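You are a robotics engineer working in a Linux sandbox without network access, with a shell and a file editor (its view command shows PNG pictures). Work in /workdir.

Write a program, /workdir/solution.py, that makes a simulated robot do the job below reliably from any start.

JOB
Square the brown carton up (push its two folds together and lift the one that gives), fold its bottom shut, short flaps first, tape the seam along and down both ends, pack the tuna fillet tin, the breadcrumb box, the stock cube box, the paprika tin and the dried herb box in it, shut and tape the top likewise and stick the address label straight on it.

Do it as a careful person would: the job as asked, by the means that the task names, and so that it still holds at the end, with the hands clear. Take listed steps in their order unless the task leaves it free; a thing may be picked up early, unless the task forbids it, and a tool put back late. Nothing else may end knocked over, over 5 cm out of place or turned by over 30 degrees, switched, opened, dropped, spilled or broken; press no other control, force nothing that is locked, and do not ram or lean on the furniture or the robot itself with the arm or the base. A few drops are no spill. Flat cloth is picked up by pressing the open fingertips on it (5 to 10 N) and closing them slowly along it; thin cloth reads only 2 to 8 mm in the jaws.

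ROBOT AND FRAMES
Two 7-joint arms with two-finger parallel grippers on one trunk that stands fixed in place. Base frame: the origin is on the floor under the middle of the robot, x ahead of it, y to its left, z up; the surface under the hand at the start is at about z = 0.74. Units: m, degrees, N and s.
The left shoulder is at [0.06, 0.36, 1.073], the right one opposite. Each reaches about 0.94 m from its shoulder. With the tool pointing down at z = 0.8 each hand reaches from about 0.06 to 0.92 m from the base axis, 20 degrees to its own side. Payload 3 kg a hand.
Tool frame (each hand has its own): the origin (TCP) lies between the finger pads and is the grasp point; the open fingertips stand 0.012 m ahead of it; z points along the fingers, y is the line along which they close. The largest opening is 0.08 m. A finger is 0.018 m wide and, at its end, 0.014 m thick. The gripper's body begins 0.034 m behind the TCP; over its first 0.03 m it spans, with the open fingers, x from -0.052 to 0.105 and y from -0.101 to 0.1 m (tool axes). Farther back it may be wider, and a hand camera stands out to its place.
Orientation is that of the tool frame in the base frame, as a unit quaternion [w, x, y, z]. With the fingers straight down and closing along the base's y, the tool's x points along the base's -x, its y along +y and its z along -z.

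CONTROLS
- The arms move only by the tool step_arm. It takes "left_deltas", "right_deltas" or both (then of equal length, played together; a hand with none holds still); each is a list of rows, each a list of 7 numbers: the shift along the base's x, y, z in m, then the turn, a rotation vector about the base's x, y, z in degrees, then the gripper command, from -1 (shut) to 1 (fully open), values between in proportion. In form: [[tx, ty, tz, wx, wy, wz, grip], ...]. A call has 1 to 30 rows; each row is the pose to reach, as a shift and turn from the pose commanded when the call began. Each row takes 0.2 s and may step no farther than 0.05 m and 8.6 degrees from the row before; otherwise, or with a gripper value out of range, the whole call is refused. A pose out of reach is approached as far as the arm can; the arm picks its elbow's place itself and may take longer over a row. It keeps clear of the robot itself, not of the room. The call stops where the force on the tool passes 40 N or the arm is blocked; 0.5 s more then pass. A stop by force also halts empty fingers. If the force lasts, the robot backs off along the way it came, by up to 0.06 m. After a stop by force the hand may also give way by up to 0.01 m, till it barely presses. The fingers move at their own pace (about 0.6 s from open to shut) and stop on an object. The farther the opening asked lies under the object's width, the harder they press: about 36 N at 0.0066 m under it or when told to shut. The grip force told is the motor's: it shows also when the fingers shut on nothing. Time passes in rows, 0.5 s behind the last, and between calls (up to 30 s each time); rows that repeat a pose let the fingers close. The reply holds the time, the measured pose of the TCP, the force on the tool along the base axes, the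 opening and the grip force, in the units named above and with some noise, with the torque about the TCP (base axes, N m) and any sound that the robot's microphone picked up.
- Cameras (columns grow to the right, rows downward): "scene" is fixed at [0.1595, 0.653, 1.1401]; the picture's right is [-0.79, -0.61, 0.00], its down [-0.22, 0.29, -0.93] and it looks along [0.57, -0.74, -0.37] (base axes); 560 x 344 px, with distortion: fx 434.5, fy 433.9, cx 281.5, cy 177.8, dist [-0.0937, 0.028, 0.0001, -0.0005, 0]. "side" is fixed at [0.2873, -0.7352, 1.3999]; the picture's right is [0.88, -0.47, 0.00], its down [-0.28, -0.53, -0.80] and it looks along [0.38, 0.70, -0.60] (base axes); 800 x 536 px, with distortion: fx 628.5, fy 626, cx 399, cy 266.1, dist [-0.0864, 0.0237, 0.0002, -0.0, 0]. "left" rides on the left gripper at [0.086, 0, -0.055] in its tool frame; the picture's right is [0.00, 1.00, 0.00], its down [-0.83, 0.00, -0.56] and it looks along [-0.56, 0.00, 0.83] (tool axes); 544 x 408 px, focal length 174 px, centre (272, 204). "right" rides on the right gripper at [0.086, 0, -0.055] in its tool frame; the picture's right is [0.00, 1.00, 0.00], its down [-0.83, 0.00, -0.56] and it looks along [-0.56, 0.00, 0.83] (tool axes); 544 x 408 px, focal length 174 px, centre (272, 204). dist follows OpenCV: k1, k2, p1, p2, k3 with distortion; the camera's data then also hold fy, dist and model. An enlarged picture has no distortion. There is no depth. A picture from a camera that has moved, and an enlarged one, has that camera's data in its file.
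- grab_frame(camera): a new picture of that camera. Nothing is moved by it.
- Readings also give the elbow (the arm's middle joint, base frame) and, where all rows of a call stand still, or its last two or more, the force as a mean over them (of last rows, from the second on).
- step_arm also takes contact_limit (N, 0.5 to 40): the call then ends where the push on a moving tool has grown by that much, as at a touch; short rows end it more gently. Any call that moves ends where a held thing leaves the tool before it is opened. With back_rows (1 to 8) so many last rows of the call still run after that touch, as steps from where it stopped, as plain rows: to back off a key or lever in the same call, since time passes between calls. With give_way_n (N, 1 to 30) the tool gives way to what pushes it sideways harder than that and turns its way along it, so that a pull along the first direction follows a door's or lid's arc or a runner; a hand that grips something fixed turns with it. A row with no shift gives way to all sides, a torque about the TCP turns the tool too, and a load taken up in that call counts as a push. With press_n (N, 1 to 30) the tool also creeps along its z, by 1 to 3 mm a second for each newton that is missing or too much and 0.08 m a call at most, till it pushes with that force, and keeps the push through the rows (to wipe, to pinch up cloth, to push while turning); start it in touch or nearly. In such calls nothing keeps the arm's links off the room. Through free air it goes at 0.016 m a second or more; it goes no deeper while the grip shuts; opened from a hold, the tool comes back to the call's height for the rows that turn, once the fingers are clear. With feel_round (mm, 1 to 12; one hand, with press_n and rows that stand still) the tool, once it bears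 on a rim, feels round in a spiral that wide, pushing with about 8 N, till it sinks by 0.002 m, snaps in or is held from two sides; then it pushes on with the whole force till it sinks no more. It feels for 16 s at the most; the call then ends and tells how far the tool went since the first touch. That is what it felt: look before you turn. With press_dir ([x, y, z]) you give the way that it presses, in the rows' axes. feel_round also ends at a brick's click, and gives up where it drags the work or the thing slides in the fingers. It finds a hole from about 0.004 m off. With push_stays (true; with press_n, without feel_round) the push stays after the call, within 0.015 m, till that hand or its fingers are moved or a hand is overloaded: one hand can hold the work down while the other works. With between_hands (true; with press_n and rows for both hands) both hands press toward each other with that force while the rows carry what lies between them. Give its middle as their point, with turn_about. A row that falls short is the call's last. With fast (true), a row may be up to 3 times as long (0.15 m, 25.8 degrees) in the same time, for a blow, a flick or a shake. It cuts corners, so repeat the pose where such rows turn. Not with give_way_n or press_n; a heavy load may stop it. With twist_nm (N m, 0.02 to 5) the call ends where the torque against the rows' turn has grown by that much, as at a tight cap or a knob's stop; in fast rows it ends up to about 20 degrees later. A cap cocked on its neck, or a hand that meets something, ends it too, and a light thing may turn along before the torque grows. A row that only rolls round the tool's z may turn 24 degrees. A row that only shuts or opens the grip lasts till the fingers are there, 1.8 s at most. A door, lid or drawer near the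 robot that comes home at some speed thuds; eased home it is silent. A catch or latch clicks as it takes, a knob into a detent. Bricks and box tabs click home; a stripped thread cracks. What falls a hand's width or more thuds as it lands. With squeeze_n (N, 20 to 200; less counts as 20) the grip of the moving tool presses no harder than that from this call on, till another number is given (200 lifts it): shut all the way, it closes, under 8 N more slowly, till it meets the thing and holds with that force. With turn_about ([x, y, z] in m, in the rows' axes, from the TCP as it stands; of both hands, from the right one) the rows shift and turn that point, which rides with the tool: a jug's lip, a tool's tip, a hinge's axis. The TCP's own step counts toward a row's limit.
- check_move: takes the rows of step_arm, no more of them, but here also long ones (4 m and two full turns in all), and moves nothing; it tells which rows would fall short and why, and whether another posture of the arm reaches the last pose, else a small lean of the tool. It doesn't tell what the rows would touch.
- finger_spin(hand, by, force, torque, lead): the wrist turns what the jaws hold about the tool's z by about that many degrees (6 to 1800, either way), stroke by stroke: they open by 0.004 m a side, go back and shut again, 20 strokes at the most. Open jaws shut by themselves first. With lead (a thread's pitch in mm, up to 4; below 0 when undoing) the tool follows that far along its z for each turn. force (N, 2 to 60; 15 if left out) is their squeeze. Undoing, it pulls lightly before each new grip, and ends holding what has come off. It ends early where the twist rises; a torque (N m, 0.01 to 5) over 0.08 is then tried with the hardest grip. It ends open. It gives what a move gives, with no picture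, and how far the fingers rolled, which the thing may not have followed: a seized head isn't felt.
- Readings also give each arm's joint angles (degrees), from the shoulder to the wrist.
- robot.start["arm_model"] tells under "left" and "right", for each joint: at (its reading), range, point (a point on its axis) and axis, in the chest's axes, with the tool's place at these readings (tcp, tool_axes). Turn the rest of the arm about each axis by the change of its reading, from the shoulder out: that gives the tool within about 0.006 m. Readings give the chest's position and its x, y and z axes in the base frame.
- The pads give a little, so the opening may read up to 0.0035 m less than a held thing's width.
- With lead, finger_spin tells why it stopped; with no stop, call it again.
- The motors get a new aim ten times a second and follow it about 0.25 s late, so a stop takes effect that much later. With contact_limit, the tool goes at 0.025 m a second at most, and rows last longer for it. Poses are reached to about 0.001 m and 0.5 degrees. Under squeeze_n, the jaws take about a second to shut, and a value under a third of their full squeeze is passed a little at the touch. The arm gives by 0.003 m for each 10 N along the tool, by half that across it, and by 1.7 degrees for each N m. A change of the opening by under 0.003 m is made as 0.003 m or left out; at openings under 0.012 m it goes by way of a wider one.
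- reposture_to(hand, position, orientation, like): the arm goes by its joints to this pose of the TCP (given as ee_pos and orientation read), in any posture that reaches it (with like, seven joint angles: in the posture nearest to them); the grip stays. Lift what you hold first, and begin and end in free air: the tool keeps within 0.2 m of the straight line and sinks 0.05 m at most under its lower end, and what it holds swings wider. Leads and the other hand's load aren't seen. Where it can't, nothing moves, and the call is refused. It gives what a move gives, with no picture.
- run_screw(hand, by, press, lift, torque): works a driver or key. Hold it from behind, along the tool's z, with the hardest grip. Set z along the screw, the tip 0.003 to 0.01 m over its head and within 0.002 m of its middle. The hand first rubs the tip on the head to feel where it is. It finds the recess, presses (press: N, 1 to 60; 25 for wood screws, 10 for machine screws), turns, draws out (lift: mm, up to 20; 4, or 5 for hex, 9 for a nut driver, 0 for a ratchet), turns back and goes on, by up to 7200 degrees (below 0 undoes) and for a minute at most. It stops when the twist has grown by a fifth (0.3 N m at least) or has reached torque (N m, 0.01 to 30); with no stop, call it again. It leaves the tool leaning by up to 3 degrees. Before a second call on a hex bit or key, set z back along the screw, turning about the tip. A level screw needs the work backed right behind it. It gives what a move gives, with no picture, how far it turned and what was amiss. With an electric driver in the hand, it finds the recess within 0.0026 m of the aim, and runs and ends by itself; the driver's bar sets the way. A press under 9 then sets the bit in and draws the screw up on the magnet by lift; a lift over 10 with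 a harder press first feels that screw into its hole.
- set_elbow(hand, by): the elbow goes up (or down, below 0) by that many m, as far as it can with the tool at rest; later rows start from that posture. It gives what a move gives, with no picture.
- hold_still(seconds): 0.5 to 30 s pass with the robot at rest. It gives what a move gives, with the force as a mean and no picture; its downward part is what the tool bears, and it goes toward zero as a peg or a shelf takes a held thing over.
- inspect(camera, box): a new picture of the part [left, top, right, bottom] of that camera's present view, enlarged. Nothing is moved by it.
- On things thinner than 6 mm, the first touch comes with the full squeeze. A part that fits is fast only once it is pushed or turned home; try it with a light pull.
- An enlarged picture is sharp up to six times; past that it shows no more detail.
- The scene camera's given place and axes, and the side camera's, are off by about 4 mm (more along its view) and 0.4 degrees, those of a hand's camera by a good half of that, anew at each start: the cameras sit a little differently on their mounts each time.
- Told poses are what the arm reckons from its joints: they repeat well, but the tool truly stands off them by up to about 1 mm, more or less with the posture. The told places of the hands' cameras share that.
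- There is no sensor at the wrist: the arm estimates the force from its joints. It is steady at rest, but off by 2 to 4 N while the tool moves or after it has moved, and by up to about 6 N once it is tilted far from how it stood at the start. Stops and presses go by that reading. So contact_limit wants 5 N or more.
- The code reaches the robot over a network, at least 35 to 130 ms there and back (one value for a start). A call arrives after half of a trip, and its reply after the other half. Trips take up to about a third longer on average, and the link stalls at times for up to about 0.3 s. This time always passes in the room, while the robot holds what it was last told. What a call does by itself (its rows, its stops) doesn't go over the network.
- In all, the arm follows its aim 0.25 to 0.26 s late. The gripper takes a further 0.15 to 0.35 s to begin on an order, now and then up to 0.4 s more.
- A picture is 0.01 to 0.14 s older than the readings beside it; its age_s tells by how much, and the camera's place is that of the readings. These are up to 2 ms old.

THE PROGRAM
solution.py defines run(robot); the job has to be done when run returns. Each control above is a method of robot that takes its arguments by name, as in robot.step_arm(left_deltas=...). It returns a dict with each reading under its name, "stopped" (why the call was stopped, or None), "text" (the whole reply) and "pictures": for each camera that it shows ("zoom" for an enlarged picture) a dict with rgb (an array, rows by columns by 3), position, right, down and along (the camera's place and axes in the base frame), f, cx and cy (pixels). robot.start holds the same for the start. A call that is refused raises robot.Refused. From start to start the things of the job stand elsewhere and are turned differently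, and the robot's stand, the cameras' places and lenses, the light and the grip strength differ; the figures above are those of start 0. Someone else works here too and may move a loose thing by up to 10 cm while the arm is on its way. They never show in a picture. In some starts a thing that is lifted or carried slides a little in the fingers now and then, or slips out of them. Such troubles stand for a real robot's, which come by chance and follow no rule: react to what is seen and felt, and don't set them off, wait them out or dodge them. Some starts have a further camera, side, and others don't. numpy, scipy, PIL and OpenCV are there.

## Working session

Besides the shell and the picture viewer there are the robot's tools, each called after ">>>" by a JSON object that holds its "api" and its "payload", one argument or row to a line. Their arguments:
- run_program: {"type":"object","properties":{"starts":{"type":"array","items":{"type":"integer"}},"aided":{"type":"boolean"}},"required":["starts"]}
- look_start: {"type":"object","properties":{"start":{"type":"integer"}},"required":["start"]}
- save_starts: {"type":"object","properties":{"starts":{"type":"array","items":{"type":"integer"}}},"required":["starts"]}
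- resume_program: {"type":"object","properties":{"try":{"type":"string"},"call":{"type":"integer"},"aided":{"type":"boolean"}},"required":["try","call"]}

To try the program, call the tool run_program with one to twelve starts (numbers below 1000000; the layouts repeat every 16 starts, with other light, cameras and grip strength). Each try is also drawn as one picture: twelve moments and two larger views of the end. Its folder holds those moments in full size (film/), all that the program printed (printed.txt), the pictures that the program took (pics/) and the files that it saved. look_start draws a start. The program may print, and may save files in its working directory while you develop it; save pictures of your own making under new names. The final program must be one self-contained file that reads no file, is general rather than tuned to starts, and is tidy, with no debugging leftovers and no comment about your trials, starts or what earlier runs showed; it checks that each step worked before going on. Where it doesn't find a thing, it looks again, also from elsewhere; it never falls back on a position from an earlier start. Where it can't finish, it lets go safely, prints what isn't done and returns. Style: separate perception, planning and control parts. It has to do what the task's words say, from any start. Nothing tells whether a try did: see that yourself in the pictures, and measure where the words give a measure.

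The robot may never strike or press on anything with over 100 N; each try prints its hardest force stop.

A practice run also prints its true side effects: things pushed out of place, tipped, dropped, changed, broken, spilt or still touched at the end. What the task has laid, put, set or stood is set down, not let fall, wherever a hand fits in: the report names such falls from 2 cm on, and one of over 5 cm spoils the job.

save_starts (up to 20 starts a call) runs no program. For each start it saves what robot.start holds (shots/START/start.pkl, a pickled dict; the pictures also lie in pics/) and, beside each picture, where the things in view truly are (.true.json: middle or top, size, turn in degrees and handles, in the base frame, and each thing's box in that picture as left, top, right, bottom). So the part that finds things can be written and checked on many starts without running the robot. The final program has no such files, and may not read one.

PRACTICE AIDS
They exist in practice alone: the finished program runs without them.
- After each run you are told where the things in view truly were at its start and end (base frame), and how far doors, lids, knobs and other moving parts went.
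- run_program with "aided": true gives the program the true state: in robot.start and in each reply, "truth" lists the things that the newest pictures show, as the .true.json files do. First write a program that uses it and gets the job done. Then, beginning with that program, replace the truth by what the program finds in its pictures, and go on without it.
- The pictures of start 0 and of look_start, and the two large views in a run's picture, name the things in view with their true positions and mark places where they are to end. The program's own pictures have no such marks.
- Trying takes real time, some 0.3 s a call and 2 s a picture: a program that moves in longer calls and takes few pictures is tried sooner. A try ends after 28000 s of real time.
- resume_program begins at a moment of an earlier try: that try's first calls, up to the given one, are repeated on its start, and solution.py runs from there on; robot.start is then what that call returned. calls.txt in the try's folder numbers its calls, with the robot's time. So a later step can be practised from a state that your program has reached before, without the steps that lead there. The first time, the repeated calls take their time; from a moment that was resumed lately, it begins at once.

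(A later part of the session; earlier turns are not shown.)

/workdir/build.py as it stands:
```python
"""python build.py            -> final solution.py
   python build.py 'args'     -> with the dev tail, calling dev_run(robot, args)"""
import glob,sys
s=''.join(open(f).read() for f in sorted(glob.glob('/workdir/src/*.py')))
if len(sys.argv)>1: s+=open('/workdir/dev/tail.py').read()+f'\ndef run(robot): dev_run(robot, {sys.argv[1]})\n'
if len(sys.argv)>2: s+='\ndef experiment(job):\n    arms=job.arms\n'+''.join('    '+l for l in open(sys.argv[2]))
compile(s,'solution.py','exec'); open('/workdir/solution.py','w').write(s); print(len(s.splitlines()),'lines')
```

```bash
cd /workdir; sed -n 262,385p src/e_job.py
```

```text
            print(f"Trying again: {trouble}.")
            return False
        finally:
            self.put_gun_down()

    def looks_taped(self):
        carton = self.locate(replace(self.carton, flaps=(90,) * 4))
        taped = seam_is_taped(self.views, carton)
        for name in ("near", "far") if taped else ():
            self.arms.travel({"right": over_end(carton, name)}, carton.lid[2] + 0.15)
            wall = Box(carton.wall(name)[0] + Z * 0.02, carton.yaw, (0.03, WIDTH, DEPTH))
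            taped &= end_is_taped(self.eyes.zoom("right", wall.corners()), carton, name)
        self.arms.park("right")
        return taped

    def return_gun(self):
        """If the gun has been moved, see that it lies where it was taken from."""
        for _ in range(3) if self.gun_home else ():
            self.look_for_gun()
            if np.linalg.norm(self.gun.hub - self.gun_home.hub) < 0.025 and abs(self.gun.yaw - self.gun_home.yaw) < 12:
                self.gun_home = None
                break
            self.take_gun()
            self.put_gun_down()
        expect(self.gun_home is None, "the tape gun is not back in its place")

    def take_gun(self):
        """Lift the gun; one that lies with its handle toward the carton is turned round first."""
        arms = self.arms
        self.look_for_gun()
        for _ in range(8):
            seen, backward = self.gun, not -60 < self.gun.yaw < 135
            arms.travel({"right": shifted(gun_grasp(seen, backward), Z * 0.15 - heading(seen.yaw) * 0.01)})
            around = Box(seen.hub - heading(seen.yaw) * 0.05, seen.yaw, (0.24, 0.2, 0))
            gun = find_gun(self.eyes.zoom("right", around.corners()))
            if gun is None or np.linalg.norm(gun.hub - seen.hub) > 0.01:
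                self.look_for_gun()
                continue
            self.gun, grasp = gun, gun_grasp(gun, backward)
            arms.move("right", shifted(grasp, Z * 0.045))
            if not arms.move("right", grasp, step=0.004, contact_limit=10) and 0.016 < arms.grip("right", SHUT) < 0.027:
                self.gun_home = self.gun_home or gun
                with suppress(Stalled):
                    arms.shift("right", *(Z * height for height in (0.004, 0.012, SKIM)), step=GENTLE, rest=1)
                if self.holds_gun() and not backward:
                    return
                if self.holds_gun():
                    self.turn_gun_round()
            arms.grip("right", grasp.opening)
        raise Stalled("the tape gun cannot be grasped")

    def turn_gun_round(self):
        """Lay the gun, which is held backward, in its place."""
        arms, rest = self.arms, gun_grasp(self.gun_home, backward=True)._replace(opening=SHUT)
        with suppress(Stalled):
            arms.move("right", shifted(arms.aim["right"], -Y * 0.03), shifted(rest, Z * SKIM), step=GENTLE, turn=5)
            arms.move("right", shifted(rest, -Z * 0.003), step=0.004, contact_limit=12)
            self.gun = self.gun_home

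    def holds_gun(self):
        return self.arms.holds("right", 0.016)

    def look_at_seat(self):
        self.seat = find_seat(self.eyes.wide("right"), self.arms.pose("right"))
        return self.seat

    def gun_sits_well(self):
        return self.look_at_seat() is not None and self.seat.slide < 0.025 and self.seat.sag < 13

    def check_seat(self):
        expect(self.gun_sits_well(), "the tape gun has slipped")
        self.hanging = self.arms.force("right")

    def put_gun_down(self):
        """Lay the gun where it was taken from, or take the hand away if it has fallen."""
        arms, rest, swing = self.arms, gun_grasp(self.gun_home), gun_swing(self.carton)
        for _ in range(3):
            with suppress(Stalled):
                if arms.aim["right"].frame[2, 2] > -0.23:
                    self.withdraw_gun(swing[-1])
                upright = arms.aim["right"].frame[2, 2] + 0.01
                if self.holds_gun():
                    self.skim([pose for pose in swing[::-1] if pose.frame[2, 2] < upright])
                    self.skim([shifted(rest, Z * SKIM)._replace(opening=SHUT)])
                break
        if self.holds_gun():
            arms.move("right", Pose(at_height(arms.aim["right"].point, rest.point[2] - 0.003)), step=0.004, contact_limit=12)
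        arms.grip("right", rest.opening)
        arms.travel({"right": Pose(at_height(arms.aim["right"].point, CRUISE), rest.frame)})

    def withdraw_gun(self, side):
        """Take the hanging gun off the carton and down to this pose; on the way it has room to slide in the fingers."""
        arms, carton, high = self.arms, self.carton, shifted(side, Z * 0.085)
        along = (arms.aim["right"].point - carton.centre) @ carton.along
        if along > END and self.holds_gun():
            self.skim(round_corner(carton)[:1])
        else:
            off = shifted(arms.aim["right"], carton.along * 0.012 * np.sign(along) + Z * 0.012)
            way = at_height(carton.centre - carton.across * 0.16, high.point[2]) - off.point
            aside = shifted(off, carton.across * min(way @ carton.across, 0) + Z * max(way[2], 0))
            arms.move("right", within_reach("right", off), within_reach("right", aside), step=GENTLE)
        if self.holds_gun():
            self.skim([high])
            self.skim([side], step=0.005, contact_limit=10)

    def skim(self, poses, step=GENTLE, **options):
        """Take the gun through these poses, as it sits in the fingers now."""
        seat = self.look_at_seat() or Seat(0, 0, 0)
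        self.arms.move("right", *(seated(pose, seat) for pose in poses), step=step, **options)

    def roll(self, *places, step=0.005):
        """Take the roller through these places; tells whether tape came off the roll."""
        self.arms.move("right", *(seated(rolling(self.carton, *place), self.seat) for place in places), step=step, turn=4)
        expect("thud" not in self.arms.heard, "the tape gun has slipped")
        return "rip" in self.arms.heard

    def start_strip(self, place, inward, depth):
        """Ease the roller against the card until it lays tape or bears down firmly; gives the place to roll on from."""
        inward, place = np.r_[inward, 0, 0], np.array(place, float)
        for place in place + np.outer(np.arange(0, depth, 0.002), inward):
            if self.roll(place):
                return place + inward * 0.001
            if (self.arms.force("right") - self.hanging)[2] > 10:
                return place - inward * 0.001
```

```bash
cd /workdir; grep -n "def \|^class " src/b_perception.py; awk '/^def find_gun/,/^def find_seat|^def gun_in_hand/' src/b_perception.py | head -120
```

```text
25:def morph(mask, operation, size):
30:def hulls(mask, least_area):
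35:def white_balance(picture):
46:class View:
49:    def __init__(self, picture, gains, mount):
71:    def placed(self, mount):
77:    def pixels(self, points, mount=None):
82:    def on_plane(self, pixels, z):
86:    def scale(self, points):
90:    def shows(self, pixels, margin=0):
93:    def sample(self, image, pixels):
98:    def mask(self, colour):
101:    def share(self, colour, points):
105:    def outlines(self, colour, least_area, vivid):
115:    def inside(self, outline):
118:    def covered(self, box):
122:    def edges_near(self, ends, reach, image):
135:def fit_box(view, outline, size, height_spread=0.0, shaded=0.0):
141:    def box_of(values):
144:    def misfit(values):
157:def fit_edges(views, images, strokes_of, start, spread, reaches, least_step, seen_at=None):
176:        def misfits(values):
188:def rectangle_strokes(centre, yaw, size, count=24):
199:def find_mat(view):
208:def find_card(view, mat):
210:    def rim(inset):
226:def calibrate_mounts(views, hands, mat):
228:    def mounts_of(values):
231:    def strokes_of(values):
242:def packet_outlines(view, name, vivid):
258:def find_good(view, name, thorough=False):
280:def find_gun(view):
303:def find_seat(view, tool):
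310:    def pixels_of(points, values):
314:    def along_handle(image, values):
329:def find_label(view, z):
331:    def strokes_of(values):
348:class Clutter:
352:    def __init__(self, mat):
357:    def update(self, view, known):
370:    def distance(self, points):
376:def panel_strokes():
390:def carton_strokes(carton):
395:def carton_outline(carton, eye):
412:def place_carton(views, guess, mat, yaw_range):
421:    def cover(move):
431:    def climb(move):
446:def fit_carton(views, guess, skew_spread, fold_spread):
448:    def carton_of(values):
451:    def strokes_of(values):
462:def outline_score(views, carton):
473:def find_carton(views, guess, mat, unsure=(), skew_spread=3):
482:def across_strip(view, image, stations, across):
488:def seam_is_taped(views, carton):
496:def end_is_taped(view, carton, name):
502:def lies_in(view, carton, name):
def find_gun(view):
    """The tape gun on the bench, by the red hub of its roll and its red handle."""
    cell = 0.004
    points = grid(np.arange(0.45, 1.0, cell), np.arange(-1.0, 0.3, cell), GUN_TOP)
    radii = np.hypot(*np.mgrid[-12:13, -12:13]) * cell
    disc, ring = radii < HUB - cell, (radii > HUB + cell) & (radii < ROLL - cell)
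    likeness = cv2.filter2D(view.sample(view.deep_red, view.pixels(points)), -1, disc / disc.sum() - ring / ring.sum())
    if likeness.max() < 0.8:
        return None
    angles = np.arange(0, 360, 10)[:, None] + [0, 1]
    rim = np.stack([cos(angles), sin(angles), 0 * angles], axis=-1) * HUB
    values, _ = fit_edges([view], [view.greener], lambda v: [view.pixels(at_height(v, GUN_TOP) + rim)],
                          points[likeness > 0.97 * likeness.max()].mean(axis=0)[:2], (0.01, 0.01), (8, 4, 3), 0.08)
    hub = at_height(values, GUN_TOP)
    handle = grid(np.linspace(-0.055, 0.035, 19), np.linspace(-0.014, 0.014, 15), 0) + HANDLE_FROM_HUB
    yaws = np.arange(-180, 180, 0.5)
    handles = np.array([hub + handle @ rotation(Z, yaw).T for yaw in yaws])
    cover = view.sample(view.deep_red, view.pixels(handles)).mean(axis=(1, 2))
    if cover.max() < 0.4:
        return None
    return Gun(hub, yaw_of(np.maximum(cover - 0.6 * cover.max(), 0) @ [heading(yaw) for yaw in yaws]))


def find_seat(view, tool):
```

```bash
cd /workdir; cat src/d_control.py; grep -n "gun" src/c_planning.py src/a_geometry.py
```

```text
# =============================================================================
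# Control
# =============================================================================

BRISK, GENTLE = 0.04, 0.02                          # metres a row, through free air
EASY_POSTURE = [0, 18, -25, 98, 8, 67, -58]         # joint angles of a parked arm


class Stalled(Exception):
    """A step did not go as it should."""


def expect(condition, complaint):
    if not condition:
        raise Stalled(complaint)


class Arms:
    """Takes the hands through poses and keeps their latest readings."""

    def __init__(self, robot):
        self.robot, self.reading, self.heard = robot, robot.start, ""
        self.aim = {hand: self.pose(hand) for hand in HANDS}
        self.adrift = set()         # hands whose commanded pose is only roughly known
        self.batch = 30             # rows a call

    def pose(self, hand):
        frame = Rotation.from_quat(np.roll(self.reading[f"{hand}_orientation"], -1)).as_matrix()
        return Pose(np.array(self.reading[f"{hand}_ee_pos"]), frame, self.reading[f"{hand}_opening"])

    def force(self, hand):
        return np.array(self.reading[f"{hand}_wrist_force"])

    def holds(self, hand, width):
        """Whether the fingers press on something of at least this width."""
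        return self.reading[f"{hand}_grasp_force"] > 8 and self.pose(hand).opening > width

    def move(self, hand, *poses, **options):
        return self.move_both(*({hand: pose} for pose in poses), **options)

    def shift(self, hand, *shifts, **options):
        return self.move(hand, *(shifted(self.aim[hand], shift) for shift in shifts), **options)

    def grip(self, hand, opening):
        try:
            self.move(hand, Pose(opening=opening), rest=4, step=0.01)
        except Stalled:     # a jolt halts the fingers
            self.move(hand, Pose(opening=opening), rest=4, step=0.01)
        return self.pose(hand).opening

    def hold_down(self, hand, force):
        """Keep a hand pressing on what lies under it."""
        self.move(hand, Pose(), press_n=force, press_dir=[0, 0, -1], push_stays=True, rest=8)

    def move_both(self, *stages, step=BRISK, turn=7.5, rest=0, **options):
        """Go through stages of poses by hand; tells whether a touch that was asked for ended the move."""
        rows = self.rows(stages, step, turn)
        rows += rows[-1:] * rest
        self.heard = ""
        while rows:
            count = next((i for i, row in enumerate(rows[:self.batch]) for hand, pose in row.items()
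                          if np.linalg.norm(turn_between(self.aim[hand].frame, pose.frame)) > 160), self.batch)
            if self.play(rows[:count], options):
                return True
            rows = rows[count:]
        if step >= BRISK and not options:
            for hand in self.adrift & set(stages[0]):
                self.take_measured(hand)
                self.adrift.remove(hand)
        return False

    def rows(self, stages, step, turn):
        now, rows = {hand: self.aim[hand] for hand in stages[0]}, []
        for stage in stages:
            goal = {hand: Pose(*(old if new is None else new for old, new in zip(now[hand], stage[hand]))) for hand in now}
            spans = {hand: np.array([np.r_[pose.point, attitude(hand, pose.frame)] for pose in (now[hand], goal[hand])])
                     for hand in now}
            count = int(max(max(np.linalg.norm(change[:3]) / step, (np.linalg.norm(change[3:6]) + abs(change[6])) / turn)
                            for change in (end - start for start, end in spans.values())) + 0.999) or 1
            for index in range(1, count + 1):
                between = {hand: start + (end - start) * index / count for hand, (start, end) in spans.items()}
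                rows.append({hand: Pose(values[:3], frame_of(values[3:]), goal[hand].opening)
                             for hand, values in between.items()})
            now = goal
        return rows

    def play(self, rows, options):
        deltas = {f"{hand}_deltas": [[*map(float, row[hand].point - self.aim[hand].point),
                                      *map(float, turn_between(self.aim[hand].frame, row[hand].frame)),
                                      float(np.clip(2 * row[hand].opening / OPEN - 1, -1, 1))] for row in rows]
                  for hand in rows[0]}
        taken = self.order("step_arm", **deltas, **options)
        text, stopped = self.reading["text"], self.reading["stopped"]
        self.heard += "".join(line for line in text.splitlines() if line.startswith("heard"))
        self.aim.update(rows[-1])
        doubtful = not taken or "out of reach" in text
        short = doubtful and any(np.linalg.norm(self.pose(hand).point - self.aim[hand].point) > 0.004 for hand in rows[0])
        hands = [hand for hand in HANDS if hand in rows[0] or f"({hand} hand)" in (stopped or "")]
        if stopped or short or "press_n" in options:
            for hand in hands:
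                self.take_measured(hand)
        if stopped or doubtful or "press_n" in options:
            self.adrift.update(hands)
        expect(not short, "a pose was not reached")
        expect(not stopped or "contact_limit" in options and "left the tool" not in stopped, stopped)
        return bool(stopped)

    def order(self, control, **arguments):
        """Call a control and keep its readings; tells whether it took the call."""
        try:
            self.reading = getattr(self.robot, control)(**arguments)
            return True
        except self.robot.Refused:
            self.reading = self.robot.hold_still(seconds=0.5)
            return False

    def park(self, hand):
        """Take a hand out of the way, and its arm back to an easy posture if the shoulder has swung round."""
        if np.linalg.norm(self.aim[hand].point - parked(hand).point) > 0.005:
            self.travel({hand: parked(hand)})
        if np.abs(np.subtract(self.reading[f"{hand}_joint angles"], EASY_POSTURE)).max() > 35:
            point, frame, _ = self.aim[hand]
            self.order("reposture_to", hand=hand, position=point.tolist(), like=EASY_POSTURE,
                       orientation=np.roll(Rotation.from_matrix(frame).as_quat(), 1).tolist())
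            self.take_measured(hand)

    def back_off(self, hand):
        """Draw a hand back from whatever it touches."""
        back = -self.aim[hand].frame[:, 2]
        if self.aim[hand].point[2] < CRUISE - 0.03:
            self.move(hand, *(within_reach(hand, shifted(self.aim[hand], shift))
                              for shift in (back * 0.01 + Z * 0.005, back * 0.07 + Z * 0.03)), step=GENTLE)

    def take_measured(self, hand):
        self.aim[hand] = self.pose(hand)._replace(opening=self.aim[hand].opening)

    def travel(self, goals, height=CRUISE):
        """Up to a height that clears what stands about, across, and down to these poses by hand."""
        def raised(hand, pose):
            return within_reach(hand, pose._replace(point=at_height(pose.point, max(pose.point[2], height))))

        self.move_both({hand: raised(hand, self.aim[hand]) for hand in goals},
                       {hand: raised(hand, goal) for hand, goal in goals.items()}, goals)


class Eyes:
    """Takes pictures with the cameras on the hands."""
    FINGER_ROW = 0.6        # share of the picture's height that lies above the fingers

    def __init__(self, arms):
        self.arms = arms
        self.mounts = {hand: np.zeros(6) for hand in HANDS}
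        self.gains, self.first = {}, {}

    def wide(self, hand):
        picture = self.arms.robot.grab_frame(camera=hand)["pictures"][hand]
        if hand not in self.gains:
            self.gains[hand] = white_balance(picture)
        view = View(picture, self.gains[hand], self.mounts[hand])
        self.first.setdefault(hand, (view, self.arms.pose(hand)))
        return view

    def zoom(self, hand, points, margin=0.0):
        """An enlarged picture that takes in these points and a margin round them."""
        if hand not in self.first:
            self.wide(hand)
        (view, then), now = self.first[hand], self.arms.pose(hand)
        points = (points[:, None] + CORNERS * [margin, margin, 0]).reshape(-1, 3)
        pixels = view.pixels(then.point + (points - now.point) @ now.frame @ then.frame.T)
        full = np.array(view.shape[::-1])
        low, high = np.clip([pixels.min(axis=0) - 6, pixels.max(axis=0) + 6], 0, full)
        size = full * np.clip(np.max((high - low) / full), 1 / 5, 1)
        corner = (low + high - size) / 2
        corner[1] = min(corner[1], max(high[1], self.FINGER_ROW * full[1]) - size[1])
        corner = np.clip(corner, 0, full - size)
        box = [int(round(value)) for value in (*corner, *(corner + size))]
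        return View(self.arms.robot.inspect(camera=hand, box=box)["pictures"]["zoom"], self.gains[hand], self.mounts[hand])
src/c_planning.py:15:SKIM = 0.025                        # the tape gun is carried this low over the bench, so that a slip does no harm
src/c_planning.py:86:def gun_boxes(gun):
src/c_planning.py:87:    turn = rotation(Z, gun.yaw)
src/c_planning.py:88:    rolls = [Box(gun.hub - Z * 0.022, gun.yaw + 30 * k, (2 * ROLL * cos(15), ROLL * 0.55, 0.056)) for k in range(6)]
src/c_planning.py:89:    return rolls + [Box(gun.hub + turn @ HANDLE_FROM_HUB, gun.yaw, (0.13, 0.02, 0.03))]
src/c_planning.py:248:    """Fingers on the outer face of the hand's long flap. The right camera is on top, clear of the tape gun."""
src/c_planning.py:261:# ---- tape gun -------------------------------------------------------------------------------------
src/c_planning.py:263:def gun_grasp(gun, backward=False):
src/c_planning.py:264:    """The hand on the gun's handle; backward, its camera is over the roll."""
src/c_planning.py:265:    return Pose(gun.hub + rotation(Z, gun.yaw) @ GRIP_FROM_HUB, down(gun.yaw + 180 * backward), 0.05)
src/c_planning.py:269:    """The pose that puts a gun which has shifted in the fingers where this pose would put one that has not."""
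src/c_planning.py:274:def gun_swing(carton):
src/c_planning.py:275:    """Poses that stand the level gun up over its roller, so far to the right that it has room to fall flat."""
src/c_planning.py:286:    """Poses that take the hanging gun from there to behind the far wall."""
src/c_planning.py:297:    """The gun hanging over the seam, its roller here from the lid's middle, its head leaning ahead, the hand twisted on."""
src/c_planning.py:299:    gun = np.column_stack([ahead, np.cross(-carton.across, ahead), -carton.across])
src/c_planning.py:300:    return Pose(carton.lid + carton.along * along + Z * height - gun @ ROLLER_FROM_GRIP, gun @ down(twist))
src/a_geometry.py:47:ROLL, HUB, ROLLER = 0.054, 0.0368, 0.012        # radii on the tape gun
src/a_geometry.py:48:GUN_TOP = TABLE + 0.050                         # the gun lies on its side
```

```bash
cd /workdir; rm -rf src_bak_116; cp -r src src_bak_116; python build.py 'first=0,last=99'
```

```text
2218 lines
```

>>> {"api": "run_program", "payload": {
  "starts": [172,173,174,175,176,177,178,179,180,181,182,183]
}}

```text
start 172: the program ran to its end; ended at 1692 s after 703 calls; force stops 0; side effects: none; picture: runs/116_start172/film.png
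truly, at the start (base frame, m): brown carton middle [0.678, -0.299, 0.744], turned -106.0 degrees; tuna fillet tin middle [0.596, 0.073, 0.753], turned -79.0 degrees; brown carton inside top [0.64, -0.288, 0.82], turned -106.0 degrees; breadcrumb box middle [0.712, 0.04, 0.756], turned 124.0 degrees; stock cube box middle [0.845, 0.116, 0.752], turned 122.0 degrees; paprika tin middle [0.572, -0.064, 0.755], turned 25.0 degrees; dried herb box middle [0.734, -0.083, 0.753], turned -177.0 degrees; address label middle [0.817, -0.008, 0.815], turned -91.0 degrees; slim sweet corn tuna can middle [0.688, 0.213, 0.768], turned -65.0 degrees; slim hot pepper tuna can middle [0.605, 0.213, 0.768], turned -65.0 degrees; brown carton back bottom flap middle [0.555, -0.419, 0.753], turned to 0.0 degrees (shut 90.0, open 0.0); slim sweet pepper tuna can middle [0.771, 0.213, 0.768], turned -125.0 degrees; brown carton right bottom flap middle [0.549, -0.454, 0.746], turned to -0.0 degrees (shut 90.0, open 0.0); brown carton front bottom flap middle [0.598, -0.276, 0.744], turned to 0.0 degrees (shut 90.0, open 0.0); slim sweet pepper tuna can middle [0.688, 0.295, 0.768], turned -45.0 degrees; slim sweet corn tuna can middle [0.605, 0.295, 0.768], turned -125.0 degrees
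truly, at the end (base frame, m): brown carton middle [0.648, -0.337, 0.789], turned 0.0 degrees; tuna fillet tin middle [0.699, -0.414, 0.763], turned 0.0 degrees; brown carton inside top [0.648, -0.414, 0.75], turned 0.0 degrees; breadcrumb box middle [0.595, -0.412, 0.765], turned 180.0 degrees; stock cube box middle [0.922, 0.152, 0.752], turned 108.0 degrees; paprika tin middle [0.572, -0.064, 0.755], turned 25.0 degrees; dried herb box middle [0.734, -0.083, 0.753], turned -177.0 degrees; address label middle [0.817, -0.008, 0.815], turned -91.0 degrees; brown carton back top flap middle [0.644, -0.528, 0.839], turned to -84.5 degrees (shut 90.0, open 0.0); brown carton left top flap middle [0.534, -0.413, 0.87], turned to 0.2 degrees (shut 90.0, open 0.0); brown carton back wall middle [0.644, -0.49, 0.79], turned to 88.9 degrees (shut 90.0, open 0.0); brown carton right top flap middle [0.758, -0.413, 0.87], turned to -0.0 degrees (shut 90.0, open 0.0); red tape gun middle [0.759, -0.664, 0.769], turned 18.0 degrees; stepped side middle [0.735, 0.46, 0.835], turned 0.0 degrees; stepped side middle [0.735, 0.415, 0.835], turned 0.0 degrees; brown carton left wall middle [0.534, -0.413, 0.79], turned to 91.1 degrees (shut 90.0, open 0.0)
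truly, parts that move: brown carton back bottom flap turns from 90 (shut) to 0 (open) degrees: 0 at the start, -87.8 to 90.3 on the way, 89.8 at the end; brown carton right bottom flap turns from 90 (shut) to 0 (open) degrees: -0 at the start, -0 to 119.9 on the way, 89.7 at the end; brown carton front bottom flap turns from 90 (shut) to 0 (open) degrees: 0 at the start, -88.3 to 90.3 on the way, 89.8 at the end; brown carton left bottom flap turns from 90 (shut) to 0 (open) degrees: 0 at the start, 0 to 120.5 on the way, 89.7 at the end; brown carton left wall turns from 90 (shut) to 0 (open) degrees: 2 at the start, 2 to 91.2 on the way, 91.1 at the end; brown carton back wall turns from 90 (shut) to 0 (open) degrees: 178 at the start, 45 to 178 on the way, 88.9 at the end; brown carton right wall turns from 90 (shut) to 0 (open) degrees: 2 at the start, 2 to 135 on the way, 91.1 at the end; brown carton back top flap turns from 90 (shut) to 0 (open) degrees: 0 at the start, -162.1 to 4.5 on the way, -84.5 at the end
[408] Could not pack the stock cube box: it does not get into the carton.
[554] Could not pack the stock cube box: it does not get into the carton.
[701] Could not pack the stock cube box: it does not get into the carton.

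start 173: the program ran to its end; ended at 1012 s after 480 calls; force stops 0; side effects: none; picture: runs/116_start173/film.png
truly, at the start (base frame, m): brown carton middle [0.752, -0.209, 0.744], turned -93.0 degrees; tuna fillet tin middle [0.575, 0.111, 0.753], turned -83.0 degrees; brown carton inside top [0.713, -0.207, 0.82], turned -93.0 degrees; breadcrumb box middle [0.672, 0.137, 0.756], turned -65.0 degrees; stock cube box middle [0.71, 0.022, 0.752], turned -50.0 degrees; paprika tin middle [0.608, -0.023, 0.755], turned 4.0 degrees; dried herb box middle [0.78, 0.153, 0.753], turned -176.0 degrees; address label middle [0.84, 0.002, 0.815], turned -101.0 degrees; slim hot pepper tuna can middle [0.605, 0.263, 0.768], turned -65.0 degrees; slim sweet corn tuna can middle [0.605, 0.345, 0.768], turned -125.0 degrees; slim sweet corn tuna can middle [0.688, 0.263, 0.768], turned -65.0 degrees; slim sweet pepper tuna can middle [0.688, 0.345, 0.768], turned -45.0 degrees; brown carton back bottom flap middle [0.661, -0.354, 0.753], turned to 0.0 degrees (shut 90.0, open 0.0); slim sweet pepper tuna can middle [0.771, 0.263, 0.768], turned -125.0 degrees; brown carton right bottom flap middle [0.663, -0.39, 0.746], turned to -0.0 degrees (shut 90.0, open 0.0); brown carton front bottom flap middle [0.669, -0.205, 0.744], turned to 0.0 degrees (shut 90.0, open 0.0)
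truly, at the end (base frame, m): brown carton middle [0.636, -0.217, 0.789], turned 1.0 degrees; tuna fillet tin middle [0.69, -0.294, 0.763], turned -179.0 degrees; brown carton inside top [0.637, -0.293, 0.75], turned 1.0 degrees; breadcrumb box middle [0.58, -0.295, 0.765], turned 1.0 degrees; stock cube box middle [0.635, -0.344, 0.757], turned 1.0 degrees; paprika tin middle [0.64, -0.304, 0.794], turned 91.0 degrees; dried herb box middle [0.634, -0.243, 0.758], turned -179.0 degrees; address label middle [0.636, -0.263, 0.837], turned -89.0 degrees; brown carton back top flap middle [0.633, -0.332, 0.835], turned to 90.0 degrees (shut 90.0, open 0.0); brown carton front top flap middle [0.636, -0.255, 0.835], turned to 90.3 degrees (shut 90.0, open 0.0); brown carton right top flap middle [0.708, -0.292, 0.831], turned to 90.0 degrees (shut 90.0, open 0.0); brown carton left top flap middle [0.561, -0.295, 0.831], turned to 90.0 degrees (shut 90.0, open 0.0); brown carton back wall middle [0.634, -0.37, 0.789], turned to 88.7 degrees (shut 90.0, open 0.0); brown carton right wall middle [0.747, -0.292, 0.789], turned to 91.3 degrees (shut 90.0, open 0.0); brown carton left wall middle [0.523, -0.295, 0.789], turned to 91.3 degrees (shut 90.0, open 0.0); brown carton back bottom flap middle [0.633, -0.332, 0.744], turned to 90.0 degrees (shut 90.0, open 0.0)
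truly, parts that move: brown carton back bottom flap turns from 90 (shut) to 0 (open) degrees: 0 at the start, -87.6 to 90.3 on the way, 90 at the end; brown carton right bottom flap turns from 90 (shut) to 0 (open) degrees: -0 at the start, -0 to 119.8 on the way, 89.7 at the end; brown carton front bottom flap turns from 90 (shut) to 0 (open) degrees: 0 at the start, -88.7 to 90.3 on the way, 90 at the end; brown carton left bottom flap turns from 90 (shut) to 0 (open) degrees: 0 at the start, 0 to 119.9 on the way, 89.7 at the end; brown carton back wall turns from 90 (shut) to 0 (open) degrees: 178 at the start, 45 to 178 on the way, 88.7 at the end; brown carton left wall turns from 90 (shut) to 0 (open) degrees: 2 at the start, 2 to 91.5 on the way, 91.3 at the end; brown carton right wall turns from 90 (shut) to 0 (open) degrees: 2 at the start, 2 to 135 on the way, 91.3 at the end; brown carton back top flap turns from 90 (shut) to 0 (open) degrees: 0 at the start, -162.8 to 90.3 on the way, 90 at the end
[480] FINISHED 480 real 1313

start 174: the program ran to its end; ended at 1000 s after 486 calls; force stops 0; side effects: none; picture: runs/116_start174/film.png
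truly, at the start (base frame, m): brown carton middle [0.692, -0.336, 0.744], turned -90.0 degrees; tuna fillet tin middle [0.591, 0.018, 0.753], turned -126.0 degrees; brown carton inside top [0.652, -0.336, 0.82], turned -90.0 degrees; breadcrumb box middle [0.708, 0.046, 0.756], turned -103.0 degrees; stock cube box middle [0.546, -0.128, 0.752], turned -86.0 degrees; paprika tin middle [0.61, -0.102, 0.755], turned 83.0 degrees; dried herb box middle [0.75, -0.07, 0.753], turned -74.0 degrees; address label middle [0.838, -0.078, 0.815], turned -103.0 degrees; slim sweet corn tuna can middle [0.688, 0.163, 0.768], turned -65.0 degrees; slim hot pepper tuna can middle [0.605, 0.163, 0.768], turned -65.0 degrees; slim sweet pepper tuna can middle [0.771, 0.163, 0.768], turned -125.0 degrees; slim sweet pepper tuna can middle [0.688, 0.245, 0.768], turned -45.0 degrees; slim sweet corn tuna can middle [0.605, 0.245, 0.768], turned -125.0 degrees; slim hot pepper tuna can middle [0.771, 0.245, 0.768], turned -45.0 degrees; slim hot pepper tuna can middle [0.854, 0.163, 0.768], turned -125.0 degrees; header sign middle [0.735, 0.32, 0.778], turned -180.0 degrees
truly, at the end (base frame, m): brown carton middle [0.634, -0.238, 0.789], turned 2.0 degrees; tuna fillet tin middle [0.687, -0.312, 0.763], turned -178.0 degrees; brown carton inside top [0.637, -0.315, 0.75], turned 2.0 degrees; breadcrumb box middle [0.579, -0.316, 0.765], turned 2.0 degrees; stock cube box middle [0.634, -0.368, 0.757], turned -178.0 degrees; paprika tin middle [0.638, -0.324, 0.794], turned 92.0 degrees; dried herb box middle [0.631, -0.264, 0.758], turned -178.0 degrees; address label middle [0.636, -0.286, 0.837], turned -88.0 degrees; brown carton back top flap middle [0.632, -0.354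, 0.835], turned to 90.0 degrees (shut 90.0, open 0.0); brown carton front top flap middle [0.635, -0.276, 0.835], turned to 90.2 degrees (shut 90.0, open 0.0); brown carton right top flap middle [0.707, -0.311, 0.831], turned to 89.9 degrees (shut 90.0, open 0.0); brown carton left top flap middle [0.56, -0.319, 0.831], turned to 89.9 degrees (shut 90.0, open 0.0); brown carton back wall middle [0.634, -0.392, 0.789], turned to 87.8 degrees (shut 90.0, open 0.0); brown carton right wall middle [0.746, -0.311, 0.789], turned to 92.2 degrees (shut 90.0, open 0.0); brown carton left wall middle [0.522, -0.319, 0.789], turned to 92.2 degrees (shut 90.0, open 0.0); brown carton back bottom flap middle [0.632, -0.354, 0.744], turned to 90.0 degrees (shut 90.0, open 0.0)
truly, parts that move: brown carton left bottom flap turns from 90 (shut) to 0 (open) degrees: 0 at the start, 0 to 118.8 on the way, 89.7 at the end; brown carton front bottom flap turns from 90 (shut) to 0 (open) degrees: 0 at the start, -87.7 to 90.3 on the way, 90 at the end; brown carton left wall turns from 90 (shut) to 0 (open) degrees: 2 at the start, 2 to 92.4 on the way, 92.2 at the end; brown carton back bottom flap turns from 90 (shut) to 0 (open) degrees: 0 at the start, -87.4 to 90.3 on the way, 90 at the end; brown carton back wall turns from 90 (shut) to 0 (open) degrees: 178 at the start, 45 to 178 on the way, 87.8 at the end; brown carton right bottom flap turns from 90 (shut) to 0 (open) degrees: -0 at the start, -0 to 120.4 on the way, 89.7 at the end; brown carton right wall turns from 90 (shut) to 0 (open) degrees: 2 at the start, 2 to 135 on the way, 92.2 at the end; brown carton back top flap turns from 90 (shut) to 0 (open) degrees: 0 at the start, -163.4 to 90.3 on the way, 90 at the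 end
[472] !! slow call 190 s
[473] !! slow call 129 s
[474] !! slow call 235 s
[475] !! slow call 151 s
[477] !! slow call 214 s
[478] !! slow call 112 s
[479] !! slow call 112 s
[486] FINISHED 486 real 2428

start 175: the program ran to its end; ended at 1049 s after 503 calls; force stops 0; side effects: none; picture: runs/116_start175/film.png
truly, at the start (base frame, m): brown carton middle [0.701, -0.223, 0.744], turned -95.0 degrees; tuna fillet tin middle [0.57, 0.141, 0.753], turned -54.0 degrees; brown carton inside top [0.662, -0.22, 0.82], turned -95.0 degrees; breadcrumb box middle [0.759, 0.144, 0.756], turned 14.0 degrees; stock cube box middle [0.573, -0.024, 0.752], turned 66.0 degrees; paprika tin middle [0.655, -0.015, 0.755], turned 88.0 degrees; dried herb box middle [0.714, 0.023, 0.753], turned -86.0 degrees; address label middle [0.819, 0.014, 0.815], turned -77.0 degrees; brown carton back bottom flap middle [0.604, -0.365, 0.753], turned to 0.0 degrees (shut 90.0, open 0.0); brown carton right bottom flap middle [0.605, -0.4, 0.746], turned to -0.0 degrees (shut 90.0, open 0.0); brown carton front bottom flap middle [0.618, -0.215, 0.744], turned to 0.0 degrees (shut 90.0, open 0.0); slim hot pepper tuna can middle [0.605, 0.263, 0.768], turned -65.0 degrees; brown carton left bottom flap middle [0.625, -0.181, 0.75], turned to 0.0 degrees (shut 90.0, open 0.0); brown carton back wall middle [0.688, -0.372, 0.753], turned to 178.0 degrees (shut 90.0, open 0.0); slim sweet corn tuna can middle [0.688, 0.263, 0.768], turned -65.0 degrees; slim sweet corn tuna can middle [0.605, 0.345, 0.768], turned -125.0 degrees
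truly, at the end (base frame, m): brown carton middle [0.636, -0.217, 0.789], turned 0.0 degrees; tuna fillet tin middle [0.688, -0.296, 0.763], turned 0.0 degrees; brown carton inside top [0.636, -0.294, 0.75], turned 0.0 degrees; breadcrumb box middle [0.577, -0.295, 0.765], turned -180.0 degrees; stock cube box middle [0.633, -0.345, 0.757], turned -1.0 degrees; paprika tin middle [0.638, -0.302, 0.794], turned 90.0 degrees; dried herb box middle [0.633, -0.244, 0.758], turned 180.0 degrees; address label middle [0.637, -0.264, 0.837], turned -90.0 degrees; brown carton back top flap middle [0.633, -0.332, 0.835], turned to 90.0 degrees (shut 90.0, open 0.0); brown carton front top flap middle [0.636, -0.255, 0.835], turned to 90.2 degrees (shut 90.0, open 0.0); brown carton right top flap middle [0.708, -0.293, 0.831], turned to 89.9 degrees (shut 90.0, open 0.0); brown carton left top flap middle [0.561, -0.294, 0.831], turned to 89.9 degrees (shut 90.0, open 0.0); brown carton back wall middle [0.633, -0.37, 0.789], turned to 89.1 degrees (shut 90.0, open 0.0); brown carton right wall middle [0.746, -0.294, 0.789], turned to 90.9 degrees (shut 90.0, open 0.0); brown carton left wall middle [0.523, -0.293, 0.789], turned to 90.9 degrees (shut 90.0, open 0.0); brown carton back bottom flap middle [0.633, -0.332, 0.744], turned to 90.0 degrees (shut 90.0, open 0.0)
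truly, parts that move: brown carton back bottom flap turns from 90 (shut) to 0 (open) degrees: 0 at the start, -86.8 to 90.3 on the way, 90 at the end; brown carton right bottom flap turns from 90 (shut) to 0 (open) degrees: -0 at the start, -0 to 120.1 on the way, 89.7 at the end; brown carton front bottom flap turns from 90 (shut) to 0 (open) degrees: 0 at the start, -88.9 to 90.3 on the way, 90 at the end; brown carton left bottom flap turns from 90 (shut) to 0 (open) degrees: 0 at the start, 0 to 119.1 on the way, 89.7 at the end; brown carton back wall turns from 90 (shut) to 0 (open) degrees: 178 at the start, 45 to 178 on the way, 89.1 at the end; brown carton right wall turns from 90 (shut) to 0 (open) degrees: 2 at the start, 2 to 135 on the way, 90.9 at the end; brown carton left wall turns from 90 (shut) to 0 (open) degrees: 2 at the start, 2 to 91.1 on the way, 90.9 at the end; brown carton right top flap turns from 90 (shut) to 0 (open) degrees: -0 at the start, -0 to 119.4 on the way, 89.9 at the end
[325] Trying again: the fingers shut on nothing.
[503] FINISHED 503 real 1302

start 176: the program ran to its end; ended at 1015 s after 478 calls; force stops 0; side effects: none; picture: runs/116_start176/film.png
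truly, at the start (base frame, m): brown carton middle [0.739, -0.123, 0.744], turned -105.0 degrees; tuna fillet tin middle [0.571, 0.208, 0.753], turned 135.0 degrees; brown carton inside top [0.701, -0.113, 0.82], turned -105.0 degrees; breadcrumb box middle [0.733, 0.211, 0.756], turned 93.0 degrees; stock cube box middle [0.557, 0.097, 0.752], turned -92.0 degrees; paprika tin middle [0.637, 0.083, 0.755], turned -93.0 degrees; dried herb box middle [0.75, 0.07, 0.753], turned -89.0 degrees; address label middle [0.843, 0.168, 0.815], turned -107.0 degrees; brown carton back bottom flap middle [0.621, -0.247, 0.753], turned to 0.0 degrees (shut 90.0, open 0.0); brown carton right bottom flap middle [0.616, -0.282, 0.746], turned to -0.0 degrees (shut 90.0, open 0.0); brown carton front bottom flap middle [0.658, -0.102, 0.744], turned to 0.0 degrees (shut 90.0, open 0.0); brown carton back wall middle [0.702, -0.268, 0.753], turned to 178.0 degrees (shut 90.0, open 0.0); brown carton left bottom flap middle [0.671, -0.069, 0.75], turned to 0.0 degrees (shut 90.0, open 0.0); brown carton right wall middle [0.693, -0.302, 0.746], turned to 2.0 degrees (shut 90.0, open 0.0); brown carton left wall middle [0.748, -0.089, 0.75], turned to 2.0 degrees (shut 90.0, open 0.0); slim hot pepper tuna can middle [0.605, 0.363, 0.768], turned -65.0 degrees
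truly, at the end (base frame, m): brown carton middle [0.64, -0.114, 0.789], turned 0.0 degrees; tuna fillet tin middle [0.694, -0.19, 0.763], turned -179.0 degrees; brown carton inside top [0.641, -0.191, 0.75], turned 0.0 degrees; breadcrumb box middle [0.591, -0.191, 0.766], turned 180.0 degrees; stock cube box middle [0.639, -0.24, 0.757], turned -180.0 degrees; paprika tin middle [0.645, -0.202, 0.793], turned -90.0 degrees; dried herb box middle [0.639, -0.138, 0.758], turned 0.0 degrees; address label middle [0.639, -0.161, 0.837], turned -89.0 degrees; brown carton front top flap middle [0.641, -0.152, 0.835], turned to 90.3 degrees (shut 90.0, open 0.0); brown carton back top flap middle [0.637, -0.229, 0.835], turned to 90.0 degrees (shut 90.0, open 0.0); brown carton right top flap middle [0.712, -0.189, 0.831], turned to 90.0 degrees (shut 90.0, open 0.0); brown carton left top flap middle [0.565, -0.193, 0.831], turned to 89.9 degrees (shut 90.0, open 0.0); brown carton back wall middle [0.637, -0.268, 0.789], turned to 88.3 degrees (shut 90.0, open 0.0); brown carton right wall middle [0.751, -0.19, 0.789], turned to 91.7 degrees (shut 90.0, open 0.0); brown carton left wall middle [0.527, -0.192, 0.789], turned to 91.7 degrees (shut 90.0, open 0.0); brown carton front bottom flap middle [0.641, -0.152, 0.744], turned to 90.0 degrees (shut 90.0, open 0.0)
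truly, parts that move: brown carton back bottom flap turns from 90 (shut) to 0 (open) degrees: 0 at the start, -87.6 to 90.3 on the way, 90 at the end; brown carton right bottom flap turns from 90 (shut) to 0 (open) degrees: -0 at the start, -0 to 121.2 on the way, 89.7 at the end; brown carton front bottom flap turns from 90 (shut) to 0 (open) degrees: 0 at the start, -88.6 to 90.3 on the way, 90 at the end; brown carton back wall turns from 90 (shut) to 0 (open) degrees: 178 at the start, 45 to 178 on the way, 88.3 at the end; brown carton left bottom flap turns from 90 (shut) to 0 (open) degrees: 0 at the start, 0 to 119.7 on the way, 89.7 at the end; brown carton right wall turns from 90 (shut) to 0 (open) degrees: 2 at the start, 2 to 135 on the way, 91.7 at the end; brown carton left wall turns from 90 (shut) to 0 (open) degrees: 2 at the start, 2 to 91.8 on the way, 91.7 at the end; brown carton right top flap turns from 90 (shut) to 0 (open) degrees: -0 at the start, -0 to 119.8 on the way, 90 at the end
[478] FINISHED 478 real 1273

start 177: the program ran to its end; ended at 1063 s after 508 calls; force stops 0; side effects: none; picture: runs/116_start177/film.png
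truly, at the start (base frame, m): brown carton middle [0.673, -0.21, 0.744], turned -84.0 degrees; tuna fillet tin middle [0.571, 0.124, 0.753], turned -96.0 degrees; brown carton inside top [0.634, -0.214, 0.82], turned -84.0 degrees; breadcrumb box middle [0.705, 0.108, 0.756], turned -94.0 degrees; stock cube box middle [0.563, -0.001, 0.752], turned -91.0 degrees; paprika tin middle [0.633, 0.008, 0.755], turned -75.0 degrees; dried herb box middle [0.736, 0.013, 0.753], turned -85.0 degrees; address label middle [0.839, 0.1, 0.815], turned -114.0 degrees; brown carton back bottom flap middle [0.605, -0.368, 0.753], turned to 0.0 degrees (shut 90.0, open 0.0); brown carton front bottom flap middle [0.59, -0.219, 0.744], turned to 0.0 degrees (shut 90.0, open 0.0); brown carton left bottom flap middle [0.59, -0.183, 0.75], turned to 0.0 degrees (shut 90.0, open 0.0); brown carton right bottom flap middle [0.612, -0.402, 0.746], turned to -0.0 degrees (shut 90.0, open 0.0); brown carton back wall middle [0.688, -0.36, 0.753], turned to 178.0 degrees (shut 90.0, open 0.0); brown carton left wall middle [0.67, -0.175, 0.75], turned to 2.0 degrees (shut 90.0, open 0.0); brown carton right wall middle [0.692, -0.395, 0.746], turned to 2.0 degrees (shut 90.0, open 0.0); slim sweet corn tuna can middle [0.688, 0.263, 0.768], turned -65.0 degrees
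truly, at the end (base frame, m): brown carton middle [0.635, -0.213, 0.789], turned 2.0 degrees; tuna fillet tin middle [0.693, -0.287, 0.763], turned -178.0 degrees; brown carton inside top [0.638, -0.289, 0.75], turned 2.0 degrees; breadcrumb box middle [0.583, -0.291, 0.765], turned 2.0 degrees; stock cube box middle [0.641, -0.341, 0.757], turned -179.0 degrees; paprika tin middle [0.644, -0.299, 0.794], turned -88.0 degrees; dried herb box middle [0.638, -0.238, 0.758], turned -178.0 degrees; address label middle [0.642, -0.261, 0.837], turned -88.0 degrees; brown carton back top flap middle [0.64, -0.328, 0.835], turned to 90.0 degrees (shut 90.0, open 0.0); brown carton front top flap middle [0.636, -0.251, 0.835], turned to 90.3 degrees (shut 90.0, open 0.0); brown carton right top flap middle [0.712, -0.287, 0.831], turned to 90.0 degrees (shut 90.0, open 0.0); brown carton left top flap middle [0.565, -0.291, 0.831], turned to 90.0 degrees (shut 90.0, open 0.0); brown carton back wall middle [0.641, -0.366, 0.789], turned to 90.5 degrees (shut 90.0, open 0.0); brown carton right wall middle [0.75, -0.286, 0.789], turned to 89.5 degrees (shut 90.0, open 0.0); brown carton left wall middle [0.526, -0.293, 0.789], turned to 89.5 degrees (shut 90.0, open 0.0); brown carton back bottom flap middle [0.64, -0.328, 0.744], turned to 90.0 degrees (shut 90.0, open 0.0)
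truly, parts that move: brown carton back bottom flap turns from 90 (shut) to 0 (open) degrees: 0 at the start, -88.6 to 90.3 on the way, 90 at the end; brown carton front bottom flap turns from 90 (shut) to 0 (open) degrees: 0 at the start, -88.3 to 90.3 on the way, 90 at the end; brown carton left bottom flap turns from 90 (shut) to 0 (open) degrees: 0 at the start, 0 to 121 on the way, 89.7 at the end; brown carton right bottom flap turns from 90 (shut) to 0 (open) degrees: -0 at the start, -0 to 121 on the way, 89.7 at the end; brown carton back wall turns from 90 (shut) to 0 (open) degrees: 178 at the start, 45 to 178 on the way, 90.5 at the end; brown carton left wall turns from 90 (shut) to 0 (open) degrees: 2 at the start, 2 to 89.7 on the way, 89.5 at the end; brown carton right wall turns from 90 (shut) to 0 (open) degrees: 2 at the start, 2 to 135 on the way, 89.5 at the end; brown carton left top flap turns from 90 (shut) to 0 (open) degrees: 0 at the start, 0 to 119.5 on the way, 90 at the end
[218] Trying again: the fingers land on something.
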